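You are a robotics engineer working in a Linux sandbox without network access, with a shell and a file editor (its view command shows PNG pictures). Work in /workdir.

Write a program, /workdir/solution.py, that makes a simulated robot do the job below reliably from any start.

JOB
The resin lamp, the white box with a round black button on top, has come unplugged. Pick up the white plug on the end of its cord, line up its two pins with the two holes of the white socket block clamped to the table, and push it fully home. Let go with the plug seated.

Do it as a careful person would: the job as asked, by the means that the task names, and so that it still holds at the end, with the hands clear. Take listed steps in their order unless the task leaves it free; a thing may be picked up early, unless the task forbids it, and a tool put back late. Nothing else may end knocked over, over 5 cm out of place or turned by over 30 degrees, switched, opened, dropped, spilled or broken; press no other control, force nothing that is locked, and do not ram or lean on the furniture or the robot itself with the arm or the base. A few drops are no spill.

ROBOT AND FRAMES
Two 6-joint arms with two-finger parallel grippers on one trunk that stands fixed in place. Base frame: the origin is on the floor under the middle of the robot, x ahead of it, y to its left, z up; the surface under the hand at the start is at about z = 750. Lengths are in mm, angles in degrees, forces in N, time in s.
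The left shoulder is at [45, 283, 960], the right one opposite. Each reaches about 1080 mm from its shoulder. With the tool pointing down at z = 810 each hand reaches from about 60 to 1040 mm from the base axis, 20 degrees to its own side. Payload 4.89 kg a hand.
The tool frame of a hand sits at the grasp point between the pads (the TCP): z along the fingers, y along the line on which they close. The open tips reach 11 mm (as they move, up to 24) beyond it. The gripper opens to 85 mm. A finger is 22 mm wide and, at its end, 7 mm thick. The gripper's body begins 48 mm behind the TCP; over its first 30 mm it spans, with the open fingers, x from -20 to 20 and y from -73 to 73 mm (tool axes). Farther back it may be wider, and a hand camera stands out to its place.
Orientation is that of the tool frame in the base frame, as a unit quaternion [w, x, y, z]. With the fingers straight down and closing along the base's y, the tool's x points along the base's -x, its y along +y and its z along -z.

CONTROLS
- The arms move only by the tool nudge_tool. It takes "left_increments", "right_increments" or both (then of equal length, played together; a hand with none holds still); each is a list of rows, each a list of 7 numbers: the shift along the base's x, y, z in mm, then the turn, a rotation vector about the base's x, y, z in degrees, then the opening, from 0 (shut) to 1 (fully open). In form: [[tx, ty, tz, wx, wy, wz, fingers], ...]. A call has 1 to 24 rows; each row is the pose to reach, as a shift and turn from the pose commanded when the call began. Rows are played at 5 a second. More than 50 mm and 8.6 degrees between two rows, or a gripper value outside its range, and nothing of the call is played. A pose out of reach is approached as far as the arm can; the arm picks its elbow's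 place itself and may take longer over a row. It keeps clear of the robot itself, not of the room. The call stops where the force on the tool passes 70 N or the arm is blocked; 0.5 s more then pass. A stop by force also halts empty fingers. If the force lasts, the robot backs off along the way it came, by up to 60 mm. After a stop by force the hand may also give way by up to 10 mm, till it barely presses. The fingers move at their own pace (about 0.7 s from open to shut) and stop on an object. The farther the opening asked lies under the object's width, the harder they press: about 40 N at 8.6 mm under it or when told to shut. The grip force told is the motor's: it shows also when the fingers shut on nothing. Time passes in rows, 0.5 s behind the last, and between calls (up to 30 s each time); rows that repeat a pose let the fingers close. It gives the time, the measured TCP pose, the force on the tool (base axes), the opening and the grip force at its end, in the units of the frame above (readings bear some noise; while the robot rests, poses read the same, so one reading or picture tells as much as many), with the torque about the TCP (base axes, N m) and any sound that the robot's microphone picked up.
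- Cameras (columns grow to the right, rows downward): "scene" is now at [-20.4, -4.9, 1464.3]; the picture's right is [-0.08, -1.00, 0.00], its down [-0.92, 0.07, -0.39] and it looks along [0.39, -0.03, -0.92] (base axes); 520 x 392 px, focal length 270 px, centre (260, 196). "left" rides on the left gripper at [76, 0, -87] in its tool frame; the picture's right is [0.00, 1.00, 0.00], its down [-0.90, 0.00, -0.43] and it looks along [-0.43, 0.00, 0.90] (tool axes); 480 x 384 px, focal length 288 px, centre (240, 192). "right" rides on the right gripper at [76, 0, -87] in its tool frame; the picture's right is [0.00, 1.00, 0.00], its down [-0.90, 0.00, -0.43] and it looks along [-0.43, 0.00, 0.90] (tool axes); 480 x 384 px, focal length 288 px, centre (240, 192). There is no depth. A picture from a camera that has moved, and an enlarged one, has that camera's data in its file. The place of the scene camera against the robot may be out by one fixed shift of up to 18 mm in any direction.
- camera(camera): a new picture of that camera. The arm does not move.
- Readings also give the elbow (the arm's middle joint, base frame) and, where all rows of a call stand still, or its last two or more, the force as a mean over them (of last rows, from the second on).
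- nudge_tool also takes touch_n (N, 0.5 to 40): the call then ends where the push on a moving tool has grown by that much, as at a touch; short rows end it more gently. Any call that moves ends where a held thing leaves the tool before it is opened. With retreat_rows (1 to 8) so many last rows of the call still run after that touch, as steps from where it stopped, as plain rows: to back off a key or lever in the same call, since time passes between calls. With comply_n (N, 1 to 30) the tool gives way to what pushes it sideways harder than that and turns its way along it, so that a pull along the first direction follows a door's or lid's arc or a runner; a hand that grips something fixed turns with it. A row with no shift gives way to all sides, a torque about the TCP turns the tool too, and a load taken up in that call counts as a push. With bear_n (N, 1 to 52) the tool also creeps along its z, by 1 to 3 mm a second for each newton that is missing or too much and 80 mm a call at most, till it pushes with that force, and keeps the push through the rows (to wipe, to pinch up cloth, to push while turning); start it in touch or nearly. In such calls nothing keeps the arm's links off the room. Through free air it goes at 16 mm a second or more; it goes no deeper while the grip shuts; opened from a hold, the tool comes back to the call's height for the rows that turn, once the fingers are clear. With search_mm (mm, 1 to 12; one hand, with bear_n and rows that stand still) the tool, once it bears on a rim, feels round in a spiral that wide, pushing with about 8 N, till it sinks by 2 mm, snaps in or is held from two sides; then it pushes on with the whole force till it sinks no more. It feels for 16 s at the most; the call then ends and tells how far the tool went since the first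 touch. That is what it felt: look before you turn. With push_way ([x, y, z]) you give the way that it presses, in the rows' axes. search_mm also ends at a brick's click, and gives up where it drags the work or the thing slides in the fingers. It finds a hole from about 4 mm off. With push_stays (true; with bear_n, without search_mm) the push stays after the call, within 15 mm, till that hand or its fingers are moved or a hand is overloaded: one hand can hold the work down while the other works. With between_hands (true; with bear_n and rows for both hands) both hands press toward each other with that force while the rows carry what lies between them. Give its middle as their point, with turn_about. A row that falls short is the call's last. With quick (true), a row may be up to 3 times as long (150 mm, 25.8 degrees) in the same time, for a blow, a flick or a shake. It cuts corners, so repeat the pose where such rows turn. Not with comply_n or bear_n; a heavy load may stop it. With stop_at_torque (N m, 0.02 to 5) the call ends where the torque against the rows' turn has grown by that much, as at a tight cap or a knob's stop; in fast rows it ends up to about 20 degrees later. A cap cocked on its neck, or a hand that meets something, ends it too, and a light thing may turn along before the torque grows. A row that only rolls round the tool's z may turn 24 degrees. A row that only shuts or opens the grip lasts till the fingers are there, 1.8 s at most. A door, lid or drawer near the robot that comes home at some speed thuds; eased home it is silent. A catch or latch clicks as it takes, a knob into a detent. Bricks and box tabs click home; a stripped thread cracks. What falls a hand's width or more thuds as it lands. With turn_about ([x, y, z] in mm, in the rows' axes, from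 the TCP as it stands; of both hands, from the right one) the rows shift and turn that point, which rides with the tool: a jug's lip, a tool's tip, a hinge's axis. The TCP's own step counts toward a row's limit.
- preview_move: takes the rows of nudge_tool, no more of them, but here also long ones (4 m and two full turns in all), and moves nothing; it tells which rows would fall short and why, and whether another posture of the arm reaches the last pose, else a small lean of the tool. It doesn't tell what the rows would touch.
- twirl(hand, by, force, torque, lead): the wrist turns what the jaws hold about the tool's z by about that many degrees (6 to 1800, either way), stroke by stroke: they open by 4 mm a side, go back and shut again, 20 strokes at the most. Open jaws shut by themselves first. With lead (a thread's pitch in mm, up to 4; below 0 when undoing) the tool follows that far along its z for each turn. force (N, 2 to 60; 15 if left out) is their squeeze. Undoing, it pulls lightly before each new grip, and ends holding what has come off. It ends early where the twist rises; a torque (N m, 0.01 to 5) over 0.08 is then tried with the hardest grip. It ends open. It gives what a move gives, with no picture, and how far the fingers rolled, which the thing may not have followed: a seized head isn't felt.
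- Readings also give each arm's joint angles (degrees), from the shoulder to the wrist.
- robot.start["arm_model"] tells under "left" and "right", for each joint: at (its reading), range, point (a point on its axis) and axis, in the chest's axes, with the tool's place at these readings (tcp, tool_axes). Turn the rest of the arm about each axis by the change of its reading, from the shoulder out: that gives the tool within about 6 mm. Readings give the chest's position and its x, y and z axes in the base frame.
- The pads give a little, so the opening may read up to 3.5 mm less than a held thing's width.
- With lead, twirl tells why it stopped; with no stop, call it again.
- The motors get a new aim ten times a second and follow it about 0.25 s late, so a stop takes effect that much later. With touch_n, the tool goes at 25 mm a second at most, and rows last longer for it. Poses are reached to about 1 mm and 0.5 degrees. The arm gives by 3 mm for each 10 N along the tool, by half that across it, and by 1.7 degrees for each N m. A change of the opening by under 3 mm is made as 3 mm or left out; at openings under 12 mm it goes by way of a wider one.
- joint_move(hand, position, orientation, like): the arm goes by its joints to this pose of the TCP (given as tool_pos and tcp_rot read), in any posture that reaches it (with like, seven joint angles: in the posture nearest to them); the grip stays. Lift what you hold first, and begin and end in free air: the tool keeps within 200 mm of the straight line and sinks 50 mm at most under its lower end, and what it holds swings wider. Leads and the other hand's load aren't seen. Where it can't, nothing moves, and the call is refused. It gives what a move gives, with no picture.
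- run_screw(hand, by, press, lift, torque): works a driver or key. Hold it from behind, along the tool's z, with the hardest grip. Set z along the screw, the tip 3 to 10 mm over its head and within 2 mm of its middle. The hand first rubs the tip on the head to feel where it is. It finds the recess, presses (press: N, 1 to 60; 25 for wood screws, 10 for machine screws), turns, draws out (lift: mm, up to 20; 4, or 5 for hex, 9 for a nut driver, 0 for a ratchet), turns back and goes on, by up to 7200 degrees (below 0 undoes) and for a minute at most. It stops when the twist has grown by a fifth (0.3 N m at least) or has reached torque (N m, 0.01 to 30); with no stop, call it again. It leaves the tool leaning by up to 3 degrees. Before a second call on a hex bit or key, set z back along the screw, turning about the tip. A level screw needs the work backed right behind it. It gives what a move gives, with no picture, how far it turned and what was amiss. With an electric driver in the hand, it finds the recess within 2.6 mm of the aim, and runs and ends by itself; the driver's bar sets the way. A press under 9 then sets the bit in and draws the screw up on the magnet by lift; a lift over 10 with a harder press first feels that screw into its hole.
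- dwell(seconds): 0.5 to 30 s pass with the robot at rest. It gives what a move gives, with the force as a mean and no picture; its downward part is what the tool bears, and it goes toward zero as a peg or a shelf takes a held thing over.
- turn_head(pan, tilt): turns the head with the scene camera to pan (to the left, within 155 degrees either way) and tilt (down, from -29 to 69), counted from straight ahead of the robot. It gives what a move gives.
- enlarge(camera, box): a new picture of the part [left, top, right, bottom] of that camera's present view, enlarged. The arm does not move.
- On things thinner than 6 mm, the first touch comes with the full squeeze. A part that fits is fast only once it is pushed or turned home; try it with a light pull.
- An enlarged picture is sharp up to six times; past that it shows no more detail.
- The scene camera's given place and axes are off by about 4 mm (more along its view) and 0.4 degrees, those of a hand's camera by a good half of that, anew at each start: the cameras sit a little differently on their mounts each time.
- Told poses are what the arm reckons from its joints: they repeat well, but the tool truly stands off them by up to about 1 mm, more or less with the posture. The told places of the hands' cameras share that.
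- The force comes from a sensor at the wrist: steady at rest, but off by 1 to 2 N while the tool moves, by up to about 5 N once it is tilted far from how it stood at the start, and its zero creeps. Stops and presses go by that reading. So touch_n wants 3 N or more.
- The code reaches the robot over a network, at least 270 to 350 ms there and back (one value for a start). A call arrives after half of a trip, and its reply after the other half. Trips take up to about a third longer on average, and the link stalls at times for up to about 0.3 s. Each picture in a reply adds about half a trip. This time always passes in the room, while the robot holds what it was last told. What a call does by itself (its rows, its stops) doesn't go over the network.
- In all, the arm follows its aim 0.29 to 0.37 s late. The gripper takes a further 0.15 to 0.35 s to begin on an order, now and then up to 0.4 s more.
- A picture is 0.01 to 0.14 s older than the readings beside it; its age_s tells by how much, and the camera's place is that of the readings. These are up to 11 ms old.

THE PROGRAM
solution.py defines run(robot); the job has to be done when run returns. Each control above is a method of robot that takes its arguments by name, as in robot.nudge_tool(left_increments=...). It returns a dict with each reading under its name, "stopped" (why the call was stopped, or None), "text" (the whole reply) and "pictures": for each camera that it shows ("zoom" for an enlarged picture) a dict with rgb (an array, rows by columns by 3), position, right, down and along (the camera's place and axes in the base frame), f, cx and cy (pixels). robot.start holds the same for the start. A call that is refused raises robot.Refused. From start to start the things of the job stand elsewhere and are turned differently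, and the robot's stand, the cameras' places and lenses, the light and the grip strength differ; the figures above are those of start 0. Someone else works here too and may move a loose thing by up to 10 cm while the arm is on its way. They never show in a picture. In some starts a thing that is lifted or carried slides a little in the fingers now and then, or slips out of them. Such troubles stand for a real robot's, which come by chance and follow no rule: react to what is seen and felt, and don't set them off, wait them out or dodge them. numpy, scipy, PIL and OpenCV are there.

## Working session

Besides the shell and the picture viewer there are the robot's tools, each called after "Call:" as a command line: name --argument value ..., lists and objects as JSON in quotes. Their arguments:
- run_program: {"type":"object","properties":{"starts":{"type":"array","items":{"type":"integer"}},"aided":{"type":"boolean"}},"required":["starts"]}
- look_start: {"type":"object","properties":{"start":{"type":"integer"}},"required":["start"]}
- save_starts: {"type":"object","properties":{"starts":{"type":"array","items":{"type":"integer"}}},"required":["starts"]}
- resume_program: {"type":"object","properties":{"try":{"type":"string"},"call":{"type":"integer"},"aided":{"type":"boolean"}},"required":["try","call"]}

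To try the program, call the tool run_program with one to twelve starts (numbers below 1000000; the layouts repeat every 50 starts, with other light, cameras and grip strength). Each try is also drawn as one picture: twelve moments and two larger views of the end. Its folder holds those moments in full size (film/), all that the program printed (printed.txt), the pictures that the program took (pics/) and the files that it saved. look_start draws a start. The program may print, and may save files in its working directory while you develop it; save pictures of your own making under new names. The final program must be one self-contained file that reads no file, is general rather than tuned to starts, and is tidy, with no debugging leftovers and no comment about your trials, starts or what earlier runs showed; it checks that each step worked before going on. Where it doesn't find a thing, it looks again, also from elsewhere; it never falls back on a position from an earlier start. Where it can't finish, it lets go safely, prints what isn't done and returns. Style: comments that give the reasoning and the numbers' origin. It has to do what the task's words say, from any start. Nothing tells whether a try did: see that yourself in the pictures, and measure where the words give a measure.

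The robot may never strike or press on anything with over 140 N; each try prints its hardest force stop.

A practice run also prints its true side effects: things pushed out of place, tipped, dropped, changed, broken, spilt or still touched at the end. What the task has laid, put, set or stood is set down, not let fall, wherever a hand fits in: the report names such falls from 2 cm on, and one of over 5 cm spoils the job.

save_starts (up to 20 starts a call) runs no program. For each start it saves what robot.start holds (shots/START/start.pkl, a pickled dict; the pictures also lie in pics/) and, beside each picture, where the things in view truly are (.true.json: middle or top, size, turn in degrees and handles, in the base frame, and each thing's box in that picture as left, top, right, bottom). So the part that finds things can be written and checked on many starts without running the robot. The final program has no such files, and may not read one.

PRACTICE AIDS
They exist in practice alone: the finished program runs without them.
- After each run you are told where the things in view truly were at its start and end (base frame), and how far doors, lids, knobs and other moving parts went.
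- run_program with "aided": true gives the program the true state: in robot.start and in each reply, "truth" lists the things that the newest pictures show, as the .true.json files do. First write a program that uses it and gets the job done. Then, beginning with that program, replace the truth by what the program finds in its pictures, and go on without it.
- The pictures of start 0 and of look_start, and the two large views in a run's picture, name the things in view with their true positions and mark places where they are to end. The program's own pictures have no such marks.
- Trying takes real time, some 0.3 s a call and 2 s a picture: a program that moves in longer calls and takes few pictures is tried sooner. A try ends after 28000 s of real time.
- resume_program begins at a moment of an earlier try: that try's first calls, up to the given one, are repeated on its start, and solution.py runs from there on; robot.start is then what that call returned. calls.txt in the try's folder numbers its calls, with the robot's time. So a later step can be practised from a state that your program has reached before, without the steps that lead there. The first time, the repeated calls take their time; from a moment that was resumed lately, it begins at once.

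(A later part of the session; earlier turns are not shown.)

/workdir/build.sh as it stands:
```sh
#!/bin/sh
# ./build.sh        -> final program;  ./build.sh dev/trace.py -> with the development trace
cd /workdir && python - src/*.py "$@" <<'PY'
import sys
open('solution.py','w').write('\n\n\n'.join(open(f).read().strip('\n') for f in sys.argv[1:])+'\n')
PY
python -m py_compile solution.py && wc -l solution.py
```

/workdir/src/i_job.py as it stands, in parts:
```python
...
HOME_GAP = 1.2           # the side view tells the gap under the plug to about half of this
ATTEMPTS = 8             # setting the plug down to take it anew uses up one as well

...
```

View /workdir/pics/a.png

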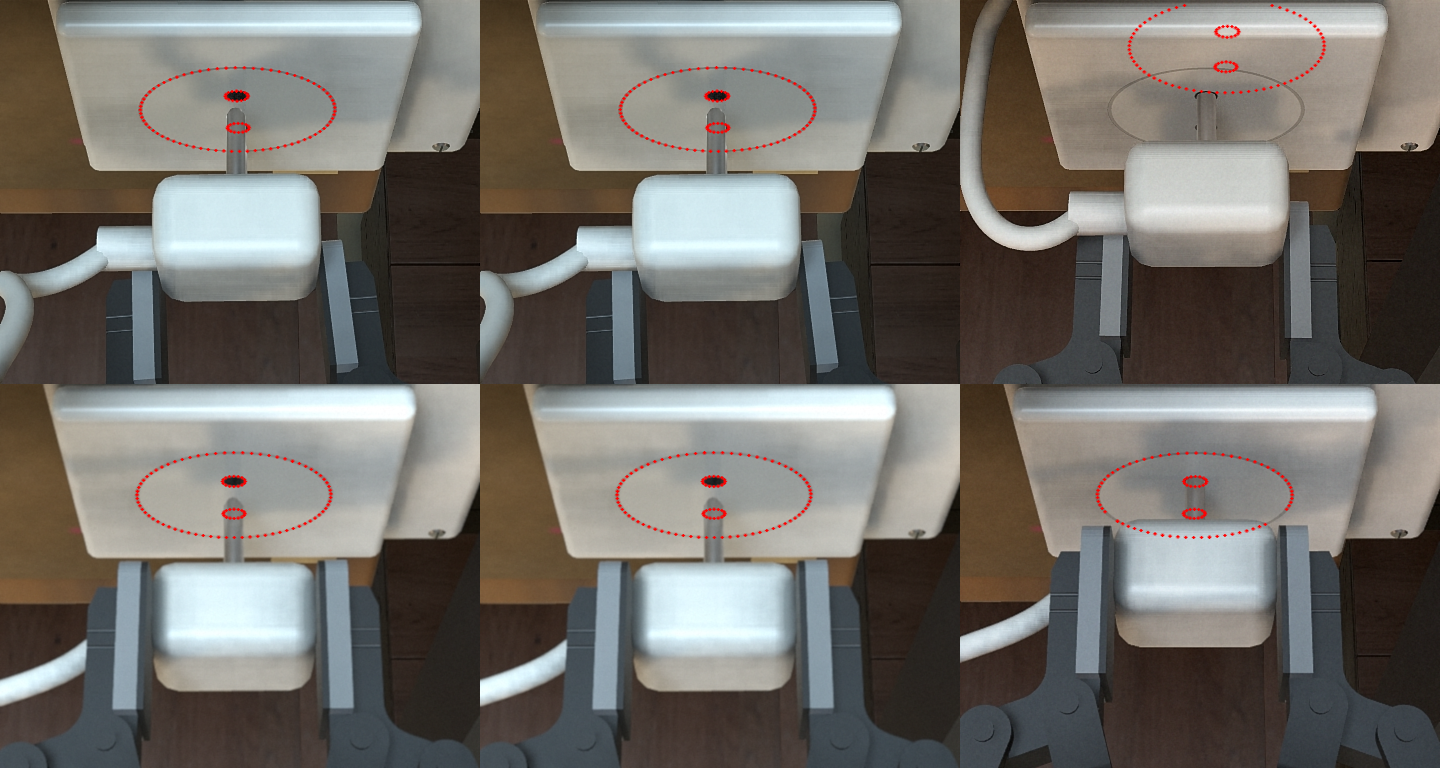

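```bash
cd /workdir && sed -i 's/^ATTEMPTS = 8             # setting/ATTEMPTS = 12            # setting/' src/i_job.py && grep -n "^ATTEMPTS" src/i_job.py && ./build.sh dev/trace.py
cat br.sh
```

```text
9:ATTEMPTS = 12            # setting the plug down to take it anew uses up one as well
1437 solution.py
#!/bin/sh
# ./br.sh run [lines] [from-pattern]: brief trace of all tries of a run
for d in runs/$1_start*; do echo "== $d"; sed -n "/${3:-.}/,\$p" $d/trace.txt | awk '/ look /{s=s" "$NF; next} {if(s)print "   looks"s; s=""; print}' | grep "looks\|find_plug\|plan \|stopped in\|heard\|seen_gap\|PRINT\|grip 0\.[0-6]" | sed -e 's/stopped in row \([0-9]*\) (left hand): /STOP\1 /; s/the force on the tool changed.*/touch/; s/, / /g; s/  */ /g; s/ T \[[^]]*\]//; s/find_plug \[[^]]*\]/found/; s/.push_way.: \[0 0 -1\]//' | head -${2:-16} | cut -c1-170; done
```

Call:
run_program --starts '[40,34,42,90,138,146]'

```text
start 40: the program ran to its end; ended at 133 s after 71 calls; force stops 0; side effects: none; picture: runs/028_start40/film.png
truly, at the start (base frame, mm): resin lamp plug middle [341.0, -10.0, 771.0], turned 21.0 degrees; socket middle [255.0, 60.0, 782.0], turned 90.0 degrees; clay roller crank middle [584.0, 193.0, 874.0], turned to 0.0 degrees (shut 0.0, open 360.0); back roller middle [556.0, 145.0, 855.0], turned to 0.0 degrees (shut 0.0, open 360.0); resin lamp button middle [390.0, -140.0, 843.0], slid to -0.0 (shut 0.0, open 2.0); sponge middle [565.0, -35.0, 766.0]; rinsing cup middle [625.0, -272.0, 788.0], turned 90.0 degrees; resin lamp middle [355.0, -190.0, 795.0], turned 90.0 degrees; resin lamp cord middle [386.0, -72.0, 779.0]; resin lamp drawer middle [392.0, -190.0, 774.0], slid to 0.0 (shut 0.0, open 100.0); resin pot lid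 middle [478.0, -309.0, 779.0], turned 90.0 degrees; resin pot middle [478.0, -309.0, 765.0], turned 90.0 degrees; pink polymer clay slab middle [690.0, -30.0, 754.0], turned 96.0 degrees; green paint pot lid middle [501.0, -369.0, 779.0], turned 90.0 degrees; yellow clay ball middle [584.0, -350.0, 763.0]; green paint pot middle [501.0, -369.0, 765.0], turned 90.0 degrees
truly, at the end (base frame, mm): resin lamp plug middle [255.0, 60.0, 796.0], turned 90.0 degrees; socket middle [255.0, 60.0, 782.0], turned 90.0 degrees; resin lamp cord middle [350.0, 3.0, 788.0]; paint brush middle [326.0, -585.0, 837.0], turned 90.0 degrees; resin lamp button middle [390.0, -140.0, 843.0], slid to -0.0 (shut 0.0, open 2.0); paint brush middle [284.0, -600.0, 838.0], turned 91.0 degrees; paint brush middle [291.0, -556.0, 837.0], turned 90.0 degrees; cone modelling tool middle [497.0, -677.0, 826.0], turned 129.0 degrees; ball modelling tool middle [487.0, -684.0, 825.0], turned 116.0 degrees; resin lamp middle [355.0, -190.0, 795.0], turned 90.0 degrees; glass tool jar middle [490.0, -689.0, 809.0], turned 111.0 degrees; brush cup middle [300.0, -580.0, 795.0], turned 90.0 degrees; yellow paint pot lid middle [485.0, -550.0, 779.0], turned 90.0 degrees; yellow paint pot middle [485.0, -550.0, 765.0], turned 90.0 degrees; red paint pot lid middle [512.0, -492.0, 779.0], turned 90.0 degrees; resin lamp drawer middle [392.0, -190.0, 774.0], slid to 0.0 (shut 0.0, open 100.0)
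truly, parts that move: clay roller crank turns from 0 (shut) to 360 (open) degrees: 0 at the start, 0 to 0 on the way, 0 at the end; back roller turns from 0 (shut) to 360 (open) degrees: 0 at the start, 0 to 0 on the way, 0 at the end; resin lamp button slides from 0 (shut) to 2 (open) mm: -0 at the start, -0 to -0 on the way, -0 at the end; resin lamp drawer slides from 0 (shut) to 100 (open) mm: 0 at the start, 0 to 0 on the way, 0 at the end; banding wheel plate turns from 0 (shut) to 360 (open) degrees: -0 at the start, -0 to -0 on the way, -0 at the end
The plug is home.

start 34: the program ran to its end; ended at 148 s after 80 calls; force stops 0; side effects: none; picture: runs/028_start34/film.png
truly, at the start (base frame, mm): resin lamp plug middle [517.0, 186.0, 771.0], turned 6.0 degrees; socket middle [355.0, 110.0, 782.0], turned 90.0 degrees; resin lamp button middle [490.0, -90.0, 843.0], slid to -0.0 (shut 0.0, open 2.0); resin lamp middle [455.0, -140.0, 795.0], turned 90.0 degrees; resin lamp drawer middle [492.0, -140.0, 774.0], slid to 0.0 (shut 0.0, open 100.0); resin lamp cord middle [513.0, 41.0, 775.0]; sponge middle [665.0, 15.0, 766.0]; resin pot lid middle [578.0, -259.0, 779.0], turned 90.0 degrees; back roller middle [656.0, 195.0, 855.0], turned to 0.0 degrees (shut 0.0, open 360.0); resin pot middle [578.0, -259.0, 765.0], turned 90.0 degrees; rinsing cup middle [725.0, -222.0, 788.0], turned 90.0 degrees; clay roller crank middle [684.0, 243.0, 874.0], turned to 0.0 degrees (shut 0.0, open 360.0); green paint pot lid middle [601.0, -319.0, 779.0], turned 90.0 degrees; green paint pot middle [601.0, -319.0, 765.0], turned 90.0 degrees; pink polymer clay slab middle [790.0, 20.0, 754.0], turned 96.0 degrees; yellow clay ball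 middle [684.0, -300.0, 763.0]
truly, at the end (base frame, mm): resin lamp plug middle [355.0, 110.0, 796.0], turned 90.0 degrees; socket middle [355.0, 110.0, 782.0], turned 90.0 degrees; resin lamp cord middle [460.0, 53.0, 783.0]; paint brush middle [384.0, -550.0, 838.0], turned 91.0 degrees; paint brush middle [426.0, -535.0, 837.0], turned 90.0 degrees; paint brush middle [391.0, -506.0, 837.0], turned 90.0 degrees; resin lamp button middle [490.0, -90.0, 843.0], slid to -0.0 (shut 0.0, open 2.0); brush cup middle [400.0, -530.0, 795.0], turned 90.0 degrees; resin lamp middle [455.0, -140.0, 795.0], turned 90.0 degrees; ball modelling tool middle [587.0, -634.0, 825.0], turned 116.0 degrees; glass tool jar middle [590.0, -639.0, 809.0], turned 111.0 degrees; back roller middle [656.0, 195.0, 855.0], turned to 0.0 degrees (shut 0.0, open 360.0); magenta clay pendant middle [381.0, -705.0, 755.0], turned 108.0 degrees; toothpick middle [345.0, -685.0, 751.0], turned 88.0 degrees; resin lamp drawer middle [492.0, -140.0, 774.0], slid to 0.0 (shut 0.0, open 100.0); short white cord middle [467.0, -705.0, 751.0]
truly, parts that move: resin lamp button slides from 0 (shut) to 2 (open) mm: -0 at the start, -0 to -0 on the way, -0 at the end; resin lamp drawer slides from 0 (shut) to 100 (open) mm: 0 at the start, 0 to 0 on the way, 0 at the end; back roller turns from 0 (shut) to 360 (open) degrees: 0 at the start, 0 to 0 on the way, 0 at the end; clay roller crank turns from 0 (shut) to 360 (open) degrees: 0 at the start, 0 to 0 on the way, 0 at the end; banding wheel plate turns from 0 (shut) to 360 (open) degrees: -0 at the start, -0 to -0 on the way, -0 at the end
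The plug is home.

start 42: the program ran to its end; ended at 196 s after 105 calls; force stops 0; side effects: none; picture: runs/028_start42/film.png
truly, at the start (base frame, mm): resin lamp plug middle [276.0, -36.0, 771.0], turned -133.0 degrees; socket middle [305.0, 110.0, 782.0], turned 90.0 degrees; clay roller crank middle [634.0, 243.0, 874.0], turned to 0.0 degrees (shut 0.0, open 360.0); back roller middle [606.0, 195.0, 855.0], turned to 0.0 degrees (shut 0.0, open 360.0); resin lamp button middle [440.0, -90.0, 843.0], slid to -0.0 (shut 0.0, open 2.0); resin lamp middle [405.0, -140.0, 795.0], turned 90.0 degrees; resin pot lid middle [528.0, -259.0, 779.0], turned 90.0 degrees; resin lamp drawer middle [442.0, -140.0, 774.0], slid to 0.0 (shut 0.0, open 100.0); resin pot middle [528.0, -259.0, 765.0], turned 90.0 degrees; rinsing cup middle [675.0, -222.0, 788.0], turned 90.0 degrees; green paint pot lid middle [551.0, -319.0, 779.0], turned 90.0 degrees; green paint pot middle [551.0, -319.0, 765.0], turned 90.0 degrees; yellow clay ball middle [634.0, -300.0, 763.0]; sponge middle [615.0, 15.0, 766.0]; blue paint pot lid middle [522.0, -388.0, 779.0], turned 90.0 degrees; banding wheel plate middle [385.0, -365.0, 800.0], turned to -0.0 degrees (shut 0.0, open 360.0)
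truly, at the end (base frame, mm): resin lamp plug middle [305.0, 110.0, 796.0], turned 90.0 degrees; socket middle [305.0, 110.0, 782.0], turned 90.0 degrees; resin lamp cord middle [392.0, 67.0, 780.0]; paint brush middle [376.0, -535.0, 837.0], turned 90.0 degrees; paint brush middle [334.0, -550.0, 838.0], turned 91.0 degrees; paint brush middle [341.0, -506.0, 837.0], turned 90.0 degrees; ball modelling tool middle [537.0, -634.0, 825.0], turned 116.0 degrees; cone modelling tool middle [547.0, -627.0, 826.0], turned 129.0 degrees; resin lamp middle [405.0, -140.0, 795.0], turned 90.0 degrees; brush cup middle [350.0, -530.0, 795.0], turned 90.0 degrees; glass tool jar middle [540.0, -639.0, 809.0], turned 111.0 degrees; yellow paint pot lid middle [535.0, -500.0, 779.0], turned 90.0 degrees; short white cord middle [417.0, -705.0, 751.0]; small paint pot lid middle [454.0, -729.0, 760.0], turned 90.0 degrees; white cord middle [405.0, -717.0, 751.0]; magenta clay pendant middle [331.0, -705.0, 755.0], turned 108.0 degrees
truly, parts that move: clay roller crank turns from 0 (shut) to 360 (open) degrees: 0 at the start, 0 to 0 on the way, 0 at the end; back roller turns from 0 (shut) to 360 (open) degrees: 0 at the start, 0 to 0 on the way, 0 at the end; resin lamp button slides from 0 (shut) to 2 (open) mm: -0 at the start, -0 to -0 on the way, -0 at the end; resin lamp drawer slides from 0 (shut) to 100 (open) mm: 0 at the start, 0 to 0 on the way, 0 at the end; banding wheel plate turns from 0 (shut) to 360 (open) degrees: -0 at the start, -0 to -0 on the way, -0 at the end
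The plug is home.

start 90: the program ran to its end; ended at 135 s after 71 calls; force stops 0; side effects: none; picture: runs/028_start90/film.png
truly, at the start (base frame, mm): resin lamp plug middle [341.0, -10.0, 771.0], turned 21.0 degrees; socket middle [255.0, 60.0, 782.0], turned 90.0 degrees; clay roller crank middle [584.0, 193.0, 874.0], turned to 0.0 degrees (shut 0.0, open 360.0); back roller middle [556.0, 145.0, 855.0], turned to 0.0 degrees (shut 0.0, open 360.0); resin lamp button middle [390.0, -140.0, 843.0], slid to -0.0 (shut 0.0, open 2.0); resin pot lid middle [478.0, -309.0, 779.0], turned 90.0 degrees; resin lamp middle [355.0, -190.0, 795.0], turned 90.0 degrees; rinsing cup middle [625.0, -272.0, 788.0], turned 90.0 degrees; resin lamp drawer middle [392.0, -190.0, 774.0], slid to 0.0 (shut 0.0, open 100.0); resin pot middle [478.0, -309.0, 765.0], turned 90.0 degrees; green paint pot lid middle [501.0, -369.0, 779.0], turned 90.0 degrees; resin lamp cord middle [386.0, -72.0, 779.0]; yellow clay ball middle [584.0, -350.0, 763.0]; sponge middle [565.0, -35.0, 766.0]; green paint pot middle [501.0, -369.0, 765.0], turned 90.0 degrees; blue paint pot lid middle [472.0, -438.0, 779.0], turned 90.0 degrees
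truly, at the end (base frame, mm): resin lamp plug middle [255.0, 60.0, 796.0], turned 90.0 degrees; socket middle [255.0, 60.0, 782.0], turned 90.0 degrees; resin lamp cord middle [350.0, 3.0, 788.0]; paint brush middle [326.0, -585.0, 837.0], turned 90.0 degrees; paint brush middle [284.0, -600.0, 838.0], turned 91.0 degrees; resin lamp button middle [390.0, -140.0, 843.0], slid to -0.0 (shut 0.0, open 2.0); paint brush middle [291.0, -556.0, 837.0], turned 90.0 degrees; ball modelling tool middle [487.0, -684.0, 825.0], turned 116.0 degrees; glass tool jar middle [490.0, -689.0, 809.0], turned 111.0 degrees; resin lamp middle [355.0, -190.0, 795.0], turned 90.0 degrees; brush cup middle [300.0, -580.0, 795.0], turned 90.0 degrees; yellow paint pot lid middle [485.0, -550.0, 779.0], turned 90.0 degrees; yellow paint pot middle [485.0, -550.0, 765.0], turned 90.0 degrees; red paint pot lid middle [512.0, -492.0, 779.0], turned 90.0 degrees; resin lamp drawer middle [392.0, -190.0, 774.0], slid to 0.0 (shut 0.0, open 100.0); banding wheel plate middle [335.0, -415.0, 800.0], turned to -0.0 degrees (shut 0.0, open 360.0)
truly, parts that move: clay roller crank turns from 0 (shut) to 360 (open) degrees: 0 at the start, 0 to 0 on the way, 0 at the end; back roller turns from 0 (shut) to 360 (open) degrees: 0 at the start, 0 to 0 on the way, 0 at the end; resin lamp button slides from 0 (shut) to 2 (open) mm: -0 at the start, -0 to -0 on the way, -0 at the end; resin lamp drawer slides from 0 (shut) to 100 (open) mm: 0 at the start, 0 to 0 on the way, 0 at the end; banding wheel plate turns from 0 (shut) to 360 (open) degrees: -0 at the start, -0 to -0 on the way, -0 at the end
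The plug is home.

start 138: the program ran to its end; ended at 176 s after 100 calls; force stops 0; side effects: none; picture: runs/028_start138/film.png
truly, at the start (base frame, mm): resin lamp plug middle [303.0, 130.0, 771.0], turned 12.0 degrees; socket middle [305.0, 10.0, 782.0], turned 90.0 degrees; sponge middle [615.0, -85.0, 766.0]; back roller middle [606.0, 95.0, 855.0], turned to 0.0 degrees (shut 0.0, open 360.0); clay roller crank middle [634.0, 143.0, 874.0], turned to 0.0 degrees (shut 0.0, open 360.0); pink polymer clay slab middle [740.0, -80.0, 754.0], turned 96.0 degrees; rinsing cup middle [675.0, -322.0, 788.0], turned 90.0 degrees; resin lamp drawer middle [442.0, -240.0, 774.0], slid to 0.0 (shut 0.0, open 100.0); resin lamp middle [405.0, -240.0, 795.0], turned 90.0 degrees; resin lamp cord middle [368.0, -17.0, 775.0]; resin pot lid middle [528.0, -359.0, 779.0], turned 90.0 degrees; resin pot middle [528.0, -359.0, 765.0], turned 90.0 degrees; yellow clay ball middle [634.0, -400.0, 763.0]; clay disc middle [739.0, -371.0, 754.0], turned 90.0 degrees; green paint pot lid middle [551.0, -419.0, 779.0], turned 90.0 degrees; green paint pot middle [551.0, -419.0, 765.0], turned 90.0 degrees
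truly, at the end (base frame, mm): resin lamp plug middle [305.0, 10.0, 796.0], turned 90.0 degrees; socket middle [305.0, 10.0, 782.0], turned 90.0 degrees; resin lamp cord middle [398.0, -36.0, 782.0]; paint brush middle [376.0, -635.0, 837.0], turned 90.0 degrees; paint brush middle [341.0, -606.0, 837.0], turned 90.0 degrees; paint brush middle [334.0, -650.0, 838.0], turned 91.0 degrees; brush cup middle [350.0, -630.0, 795.0], turned 90.0 degrees; resin lamp middle [405.0, -240.0, 795.0], turned 90.0 degrees; banding wheel plate middle [385.0, -465.0, 800.0], turned to -0.0 degrees (shut 0.0, open 360.0); ball modelling tool middle [537.0, -734.0, 825.0], turned 116.0 degrees; cone modelling tool middle [547.0, -727.0, 826.0], turned 129.0 degrees; yellow paint pot lid middle [535.0, -600.0, 779.0], turned 90.0 degrees; resin lamp drawer middle [442.0, -240.0, 774.0], slid to 0.0 (shut 0.0, open 100.0); blue paint pot lid middle [522.0, -488.0, 779.0], turned 90.0 degrees; glass tool jar middle [540.0, -739.0, 809.0], turned 111.0 degrees; yellow paint pot middle [535.0, -600.0, 765.0], turned 90.0 degrees
truly, parts that move: back roller turns from 0 (shut) to 360 (open) degrees: 0 at the start, 0 to 0 on the way, 0 at the end; clay roller crank turns from 0 (shut) to 360 (open) degrees: 0 at the start, 0 to 0 on the way, 0 at the end; resin lamp drawer slides from 0 (shut) to 100 (open) mm: 0 at the start, 0 to 0 on the way, 0 at the end; banding wheel plate turns from 0 (shut) to 360 (open) degrees: -0 at the start, -0 to -0 on the way, -0 at the end; resin lamp button slides from 0 (shut) to 2 (open) mm: -0 at the start, -0 to -0 on the way, -0 at the end
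The plug is home.

start 146: the program ran to its end; ended at 146 s after 73 calls; force stops 0; side effects: none; picture: runs/028_start146/film.png
truly, at the start (base frame, mm): resin lamp plug middle [553.0, -169.0, 771.0], turned 144.0 degrees; socket middle [305.0, 60.0, 782.0], turned 90.0 degrees; clay roller crank middle [634.0, 193.0, 874.0], turned to 0.0 degrees (shut 0.0, open 360.0); back roller middle [606.0, 145.0, 855.0], turned to 0.0 degrees (shut 0.0, open 360.0); resin lamp button middle [440.0, -140.0, 843.0], slid to -0.0 (shut 0.0, open 2.0); resin pot lid middle [528.0, -309.0, 779.0], turned 90.0 degrees; green paint pot lid middle [551.0, -369.0, 779.0], turned 90.0 degrees; resin lamp middle [405.0, -190.0, 795.0], turned 90.0 degrees; green paint pot middle [551.0, -369.0, 765.0], turned 90.0 degrees; blue paint pot lid middle [522.0, -438.0, 779.0], turned 90.0 degrees; rinsing cup middle [675.0, -272.0, 788.0], turned 90.0 degrees; banding wheel plate middle [385.0, -415.0, 800.0], turned to -0.0 degrees (shut 0.0, open 360.0); yellow clay ball middle [634.0, -350.0, 763.0]; resin lamp drawer middle [442.0, -190.0, 774.0], slid to 0.0 (shut 0.0, open 100.0); blue paint pot middle [522.0, -438.0, 765.0], turned 90.0 degrees; red paint pot lid middle [562.0, -492.0, 779.0], turned 90.0 degrees
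truly, at the end (base frame, mm): resin lamp plug middle [305.0, 60.0, 796.0], turned -90.0 degrees; socket middle [305.0, 60.0, 782.0], turned 90.0 degrees; resin lamp cord middle [315.0, -3.0, 786.0]; paint brush middle [376.0, -584.0, 837.0], turned 90.0 degrees; paint brush middle [334.0, -599.0, 838.0], turned 91.0 degrees; paint brush middle [341.0, -556.0, 837.0], turned 90.0 degrees; resin lamp button middle [439.0, -140.0, 843.0], slid to -0.0 (shut 0.0, open 2.0); brush cup middle [350.0, -580.0, 795.0], turned 90.0 degrees; ball modelling tool middle [538.0, -684.0, 825.0], turned 116.0 degrees; resin lamp middle [405.0, -190.0, 795.0], turned 91.0 degrees; glass tool jar middle [540.0, -689.0, 809.0], turned 111.0 degrees; yellow paint pot lid middle [535.0, -550.0, 779.0], turned 90.0 degrees; banding wheel plate middle [385.0, -415.0, 800.0], turned to -0.0 degrees (shut 0.0, open 360.0); yellow paint pot middle [535.0, -550.0, 765.0], turned 90.0 degrees; resin lamp drawer middle [442.0, -190.0, 774.0], slid to 0.0 (shut 0.0, open 100.0); red paint pot lid middle [562.0, -492.0, 779.0], turned 90.0 degrees
truly, parts that move: clay roller crank turns from 0 (shut) to 360 (open) degrees: 0 at the start, 0 to 0 on the way, 0 at the end; back roller turns from 0 (shut) to 360 (open) degrees: 0 at the start, 0 to 0 on the way, 0 at the end; resin lamp button slides from 0 (shut) to 2 (open) mm: -0 at the start, -0 to -0 on the way, -0 at the end; banding wheel plate turns from 0 (shut) to 360 (open) degrees: -0 at the start, -0 to -0 on the way, -0 at the end; resin lamp drawer slides from 0 (shut) to 100 (open) mm: 0 at the start, 0 to 0 on the way, 0 at the end
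The plug is home.
```

```bash
cd /workdir; ./br.sh 028 14; sed -n '/plan caught/,$p' runs/028_start138/trace.txt | grep "grip\|#" | cut -c1-150 | head -50
```

```text
== runs/028_start138
 looks 0.43 0.39 0.72 0.64 0.48 0.47 0.64
 65.6 found [660.8 21.8 755.6] hd-179.8 z[24.9 0. ] 0.4
 looks 0.94
 105.0 found [302.9 130. 781.4] hd12.3 z[-1.3 -1. ] 0.97
 105.0 plan caught False 366 bulge -6 w 36.0 58.0 cost 0.0 0.0 tips [ 0. 0. -6.] pick [ 1. -1.3 -77.7] place [0. 0. 0.2] cord 0 True
 156.9 #88 l 10 {'touch_n': 7} [305.3 10.1 835.3] F [-0.7 0.9 -0.5] w 36.0 35.4 STOP9 touch
 160.3 #91 l 8 {'bear_n': 40.0 } [305.3 9.9 822.2] F [-8.2 9.3 37.7] w 36.0 35.1 ['heard: snap']
 163.9 seen_gap -0.4
 163.9 PRINT The plug is home.
== runs/028_start146
 looks 0.44 0.94
 60.4 found [ 552.6 -169. 780.1] hd143.8 z[-0.4 -0.2] 0.97
 60.4 plan caught False 318 bulge -106 w 40.0 62.0 cost 8.0 0.0 tips [-17.4 0. -6. ] pick [ 0.2 -0.4 -36.2] place [ 0. 0. 90.2] cord -180 True
 124.7 #61 l 10 {'touch_n': 7} [305.3 76.8 833.6] F [0.9 0.0 0.3] w 40.1 42.4 STOP10 touch
 128.4 #64 l 8 {'bear_n': 40.0 } [305.6 77.0 820.6] F [-7.1 6.4 38.0] w 40.1 42.0 ['heard: snap']
 132.5 seen_gap -0.19
 132.5 PRINT The plug is home.
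== runs/028_start34
 looks 0.79 0.45 0.48 0.66 0.53 0.43 0.52 0.52 0.48 0.46
 72.8 found [517.3 185.8 780.9] hd5.8 z[0. 0.3] 0.98
 72.8 plan caught False 318 bulge 26 w 36.0 58.0 cost 0.0 0.0 tips [ 0. 0. -6.] pick [ -0.3 0. -84.2] place [ 0. -0. 0.] cord 0 True
 125.5 #68 l 10 {'touch_n': 7} [353.2 110.7 835.8] F [0.3 0.0 -3.5] w 36.0 41.2 STOP10 touch
 129.9 #71 l 8 {'bear_n': 40.0 } [353.0 109.8 823.6] F [-7.8 6.0 39.4] w 36.0 41.3 ['heard: snap']
 134.8 seen_gap -0.36
 134.8 PRINT The plug is home.
== runs/028_start40
 looks 0.85
 60.4 found [341.2 -9. 781. ] hd20.5 z[0.1 0.4] 0.98
 60.4 plan caught False 252 bulge -7 w 36.0 58.0 cost 0.0 0.0 tips [ 0. 0. -6.] pick [ -0.4 0.1 -69.5] place [ 0. 0. -0.3] cord 0 True
 112.4 #59 l 10 {'touch_n': 7} [253.1 60.3 836.4] F [0.5 -1.2 -0.9] w 36.0 41.1 STOP9 touch
 116.0 #62 l 8 {'bear_n': 40.0 } [253.2 60.1 823.7] F [-7.1 4.7 38.0] w 36.0 40.5 ['heard: snap']
 120.4 seen_gap -0.38
 120.4 PRINT The plug is home.
== runs/028_start42
 looks 0.53 0.53 0.7 0.59 0.6 0.63 0.64 0.49 0.43
 68.5 found [666.4 120.6 746.1] hd-25.2 z[56.9 0.1] 0.37
 looks 0.59 0.98
 109.1 found [275.4 -36.3 781.5] hd-133.2 z[-0.4 1.2] 0.95
 109.1 plan caught False 312 bulge 145 w 36.0 58.0 cost 0.0 0.0 tips [ 0. 0. -6.] pick [ -1.2 -0.4 -43.2] place [ -0. 0. -182.] cord -2 True
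 175.4 #93 l 10 {'touch_n': 7} [308.9 110.8 849.1] F [0.5 -0.8 -3.6] w 36.0 37.0 STOP7 touch
 178.9 #96 l 8 {'bear_n': 40.0 } [309.3 110.2 833.5] F [-4.5 3.9 39.1] w 36.0 36.6 ['heard: snap']
 183.4 seen_gap -0.42
 183.4 PRINT The plug is home.
== runs/028_start90
 looks 0.98
 60.9 found [340.6 -10.1 779.6] hd21.3 z[0.3 0.5] 0.98
 60.9 plan caught False 252 bulge -6 w 36.0 58.0 cost 0.0 0.0 tips [ 0. 0. -6.] pick [ -0.5 0.3 -68.7] place [0. 0. 0.4] cord 0 True
 113.5 #59 l 10 {'touch_n': 7} [254.6 60.8 832.9] F [1.5 -2.0 -6.2] w 36.0 36.8 STOP10 touch
 117.2 #62 l 8 {'bear_n': 40.0 } [254.6 60.3 822.1] F [-7.5 6.4 38.0] w 36.0 36.4 ['heard: snap']
 121.7 seen_gap -0.36
 121.7 PRINT The plug is home.
 119.7   #70 l 8 {'touch_n': 6.0} [301.1, 128.7, 858.2] F [-0.5, 0.6, 0.4] T [-0.09, -0.04, 0.0] w 58.4 0.0  
 123.6   #72 l 7 {'touch_n': 6.0} [302.4, 130.4, 798.4] F [-1.0, 0.3, 0.7] T [-0.06, -0.11, -0.01] w 58.4 0.0  
 126.0   #73 l 1 {} [302.3, 130.5, 798.5] F [-1.3, 0.0, 0.8] T [-0.02, -0.12, 0.0] w 36.0 35.3  
 126.0 grip 0.9 slid [-0.  -0.8 -0.5] [-1.3  0.7  0.4] tips [ -2.  119.4 -43.1] tilt [-0.2  0.9] hd 12.9 
 130.8   #75 l 7 {'touch_n': 7} [302.6, 129.9, 880.4] F [-0.5, -0.9, -1.6] T [-0.01, -0.1, -0.01] w 36.0 35.8  
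 130.8 grip 0.9 slid [-0.  -0.8 -0.7] [-1.3  0.5  0.6] tips [ -1.6 119.   38.7] tilt [-0.3  0.7] hd 13.2 
 138.4   #77 l 12 {'touch_n': 7} [394.5, 10.3, 880.9] F [-0.8, 1.0, -0.2] T [-0.14, 0.0, -0.04] w 36.0 35.5  
 138.4 grip 0.97 slid [-0.3 -0.2 -0.7] [-1.8  0.6 -0.1] tips [89.6 -0.2 39.2] tilt [-0.6  0.2] hd 89.1 
 143.7   #79 l 8 {'touch_n': 7} [305.2, 10.7, 852.1] F [0.1, 0.2, -0.5] T [0.01, 0.08, 0.01] w 36.0 35.3  
 143.7 grip 0.97 slid [-0.5 -0.4 -0.4] [-0.3  0.5  0. ] tips [-0.8  0.6 10.7] tilt [ 1.4 -0.2] hd 90.3 
 151.2   #82 r 4 {'touch_n': 6.0} [303.5, -182.6, 923.6] F [0.7, 0.4, 0.6] T [-0.06, 0.05, 0.1] w 85.2 0.0  
 151.2 grip 0.99 slid [-0.4 -0.3 -0.6] [-1.   0.5 -0.1] tips [-0.5  0.7 10.4] tilt [ 0.7 -0.2] hd 90.1 side
 153.4   #85 l 2 {'touch_n': 14} [304.8, 9.7, 845.5] F [-0.7, 0.2, -0.3] T [0.01, -0.03, 0.01] w 36.0 35.4  
 153.4 grip 0.99 slid [-0.3 -0.3 -0.5] [-1.2  0.6 -0.1] tips [-0.5 -0.5  3.9] tilt [0.1 0.1] hd 90.6 side
 156.9   #88 l 10 {'touch_n': 7} [305.3, 10.1, 835.3] F [-0.7, 0.9, -0.5] T [-0.12, -0.14, -0.04] w 36.0 35.4 stopped in row 9 (left hand): the force 
 156.9 grip 0.91 slid [-0.4 -0.3 -0.6] [-0.7  0.9 -0.1] tips [-0.1 -0.3 -6.3] tilt [0.4 0.4] hd 90.4 side
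 160.3   #91 l 8 {'bear_n': 40.0, 'push_way': [0, 0, -1]} [305.3, 9.9, 822.2] F [-8.2, 9.3, 37.7] T [0.04, 0.07, -0.07] w 36.0 35.1  ['heard: snap']
```

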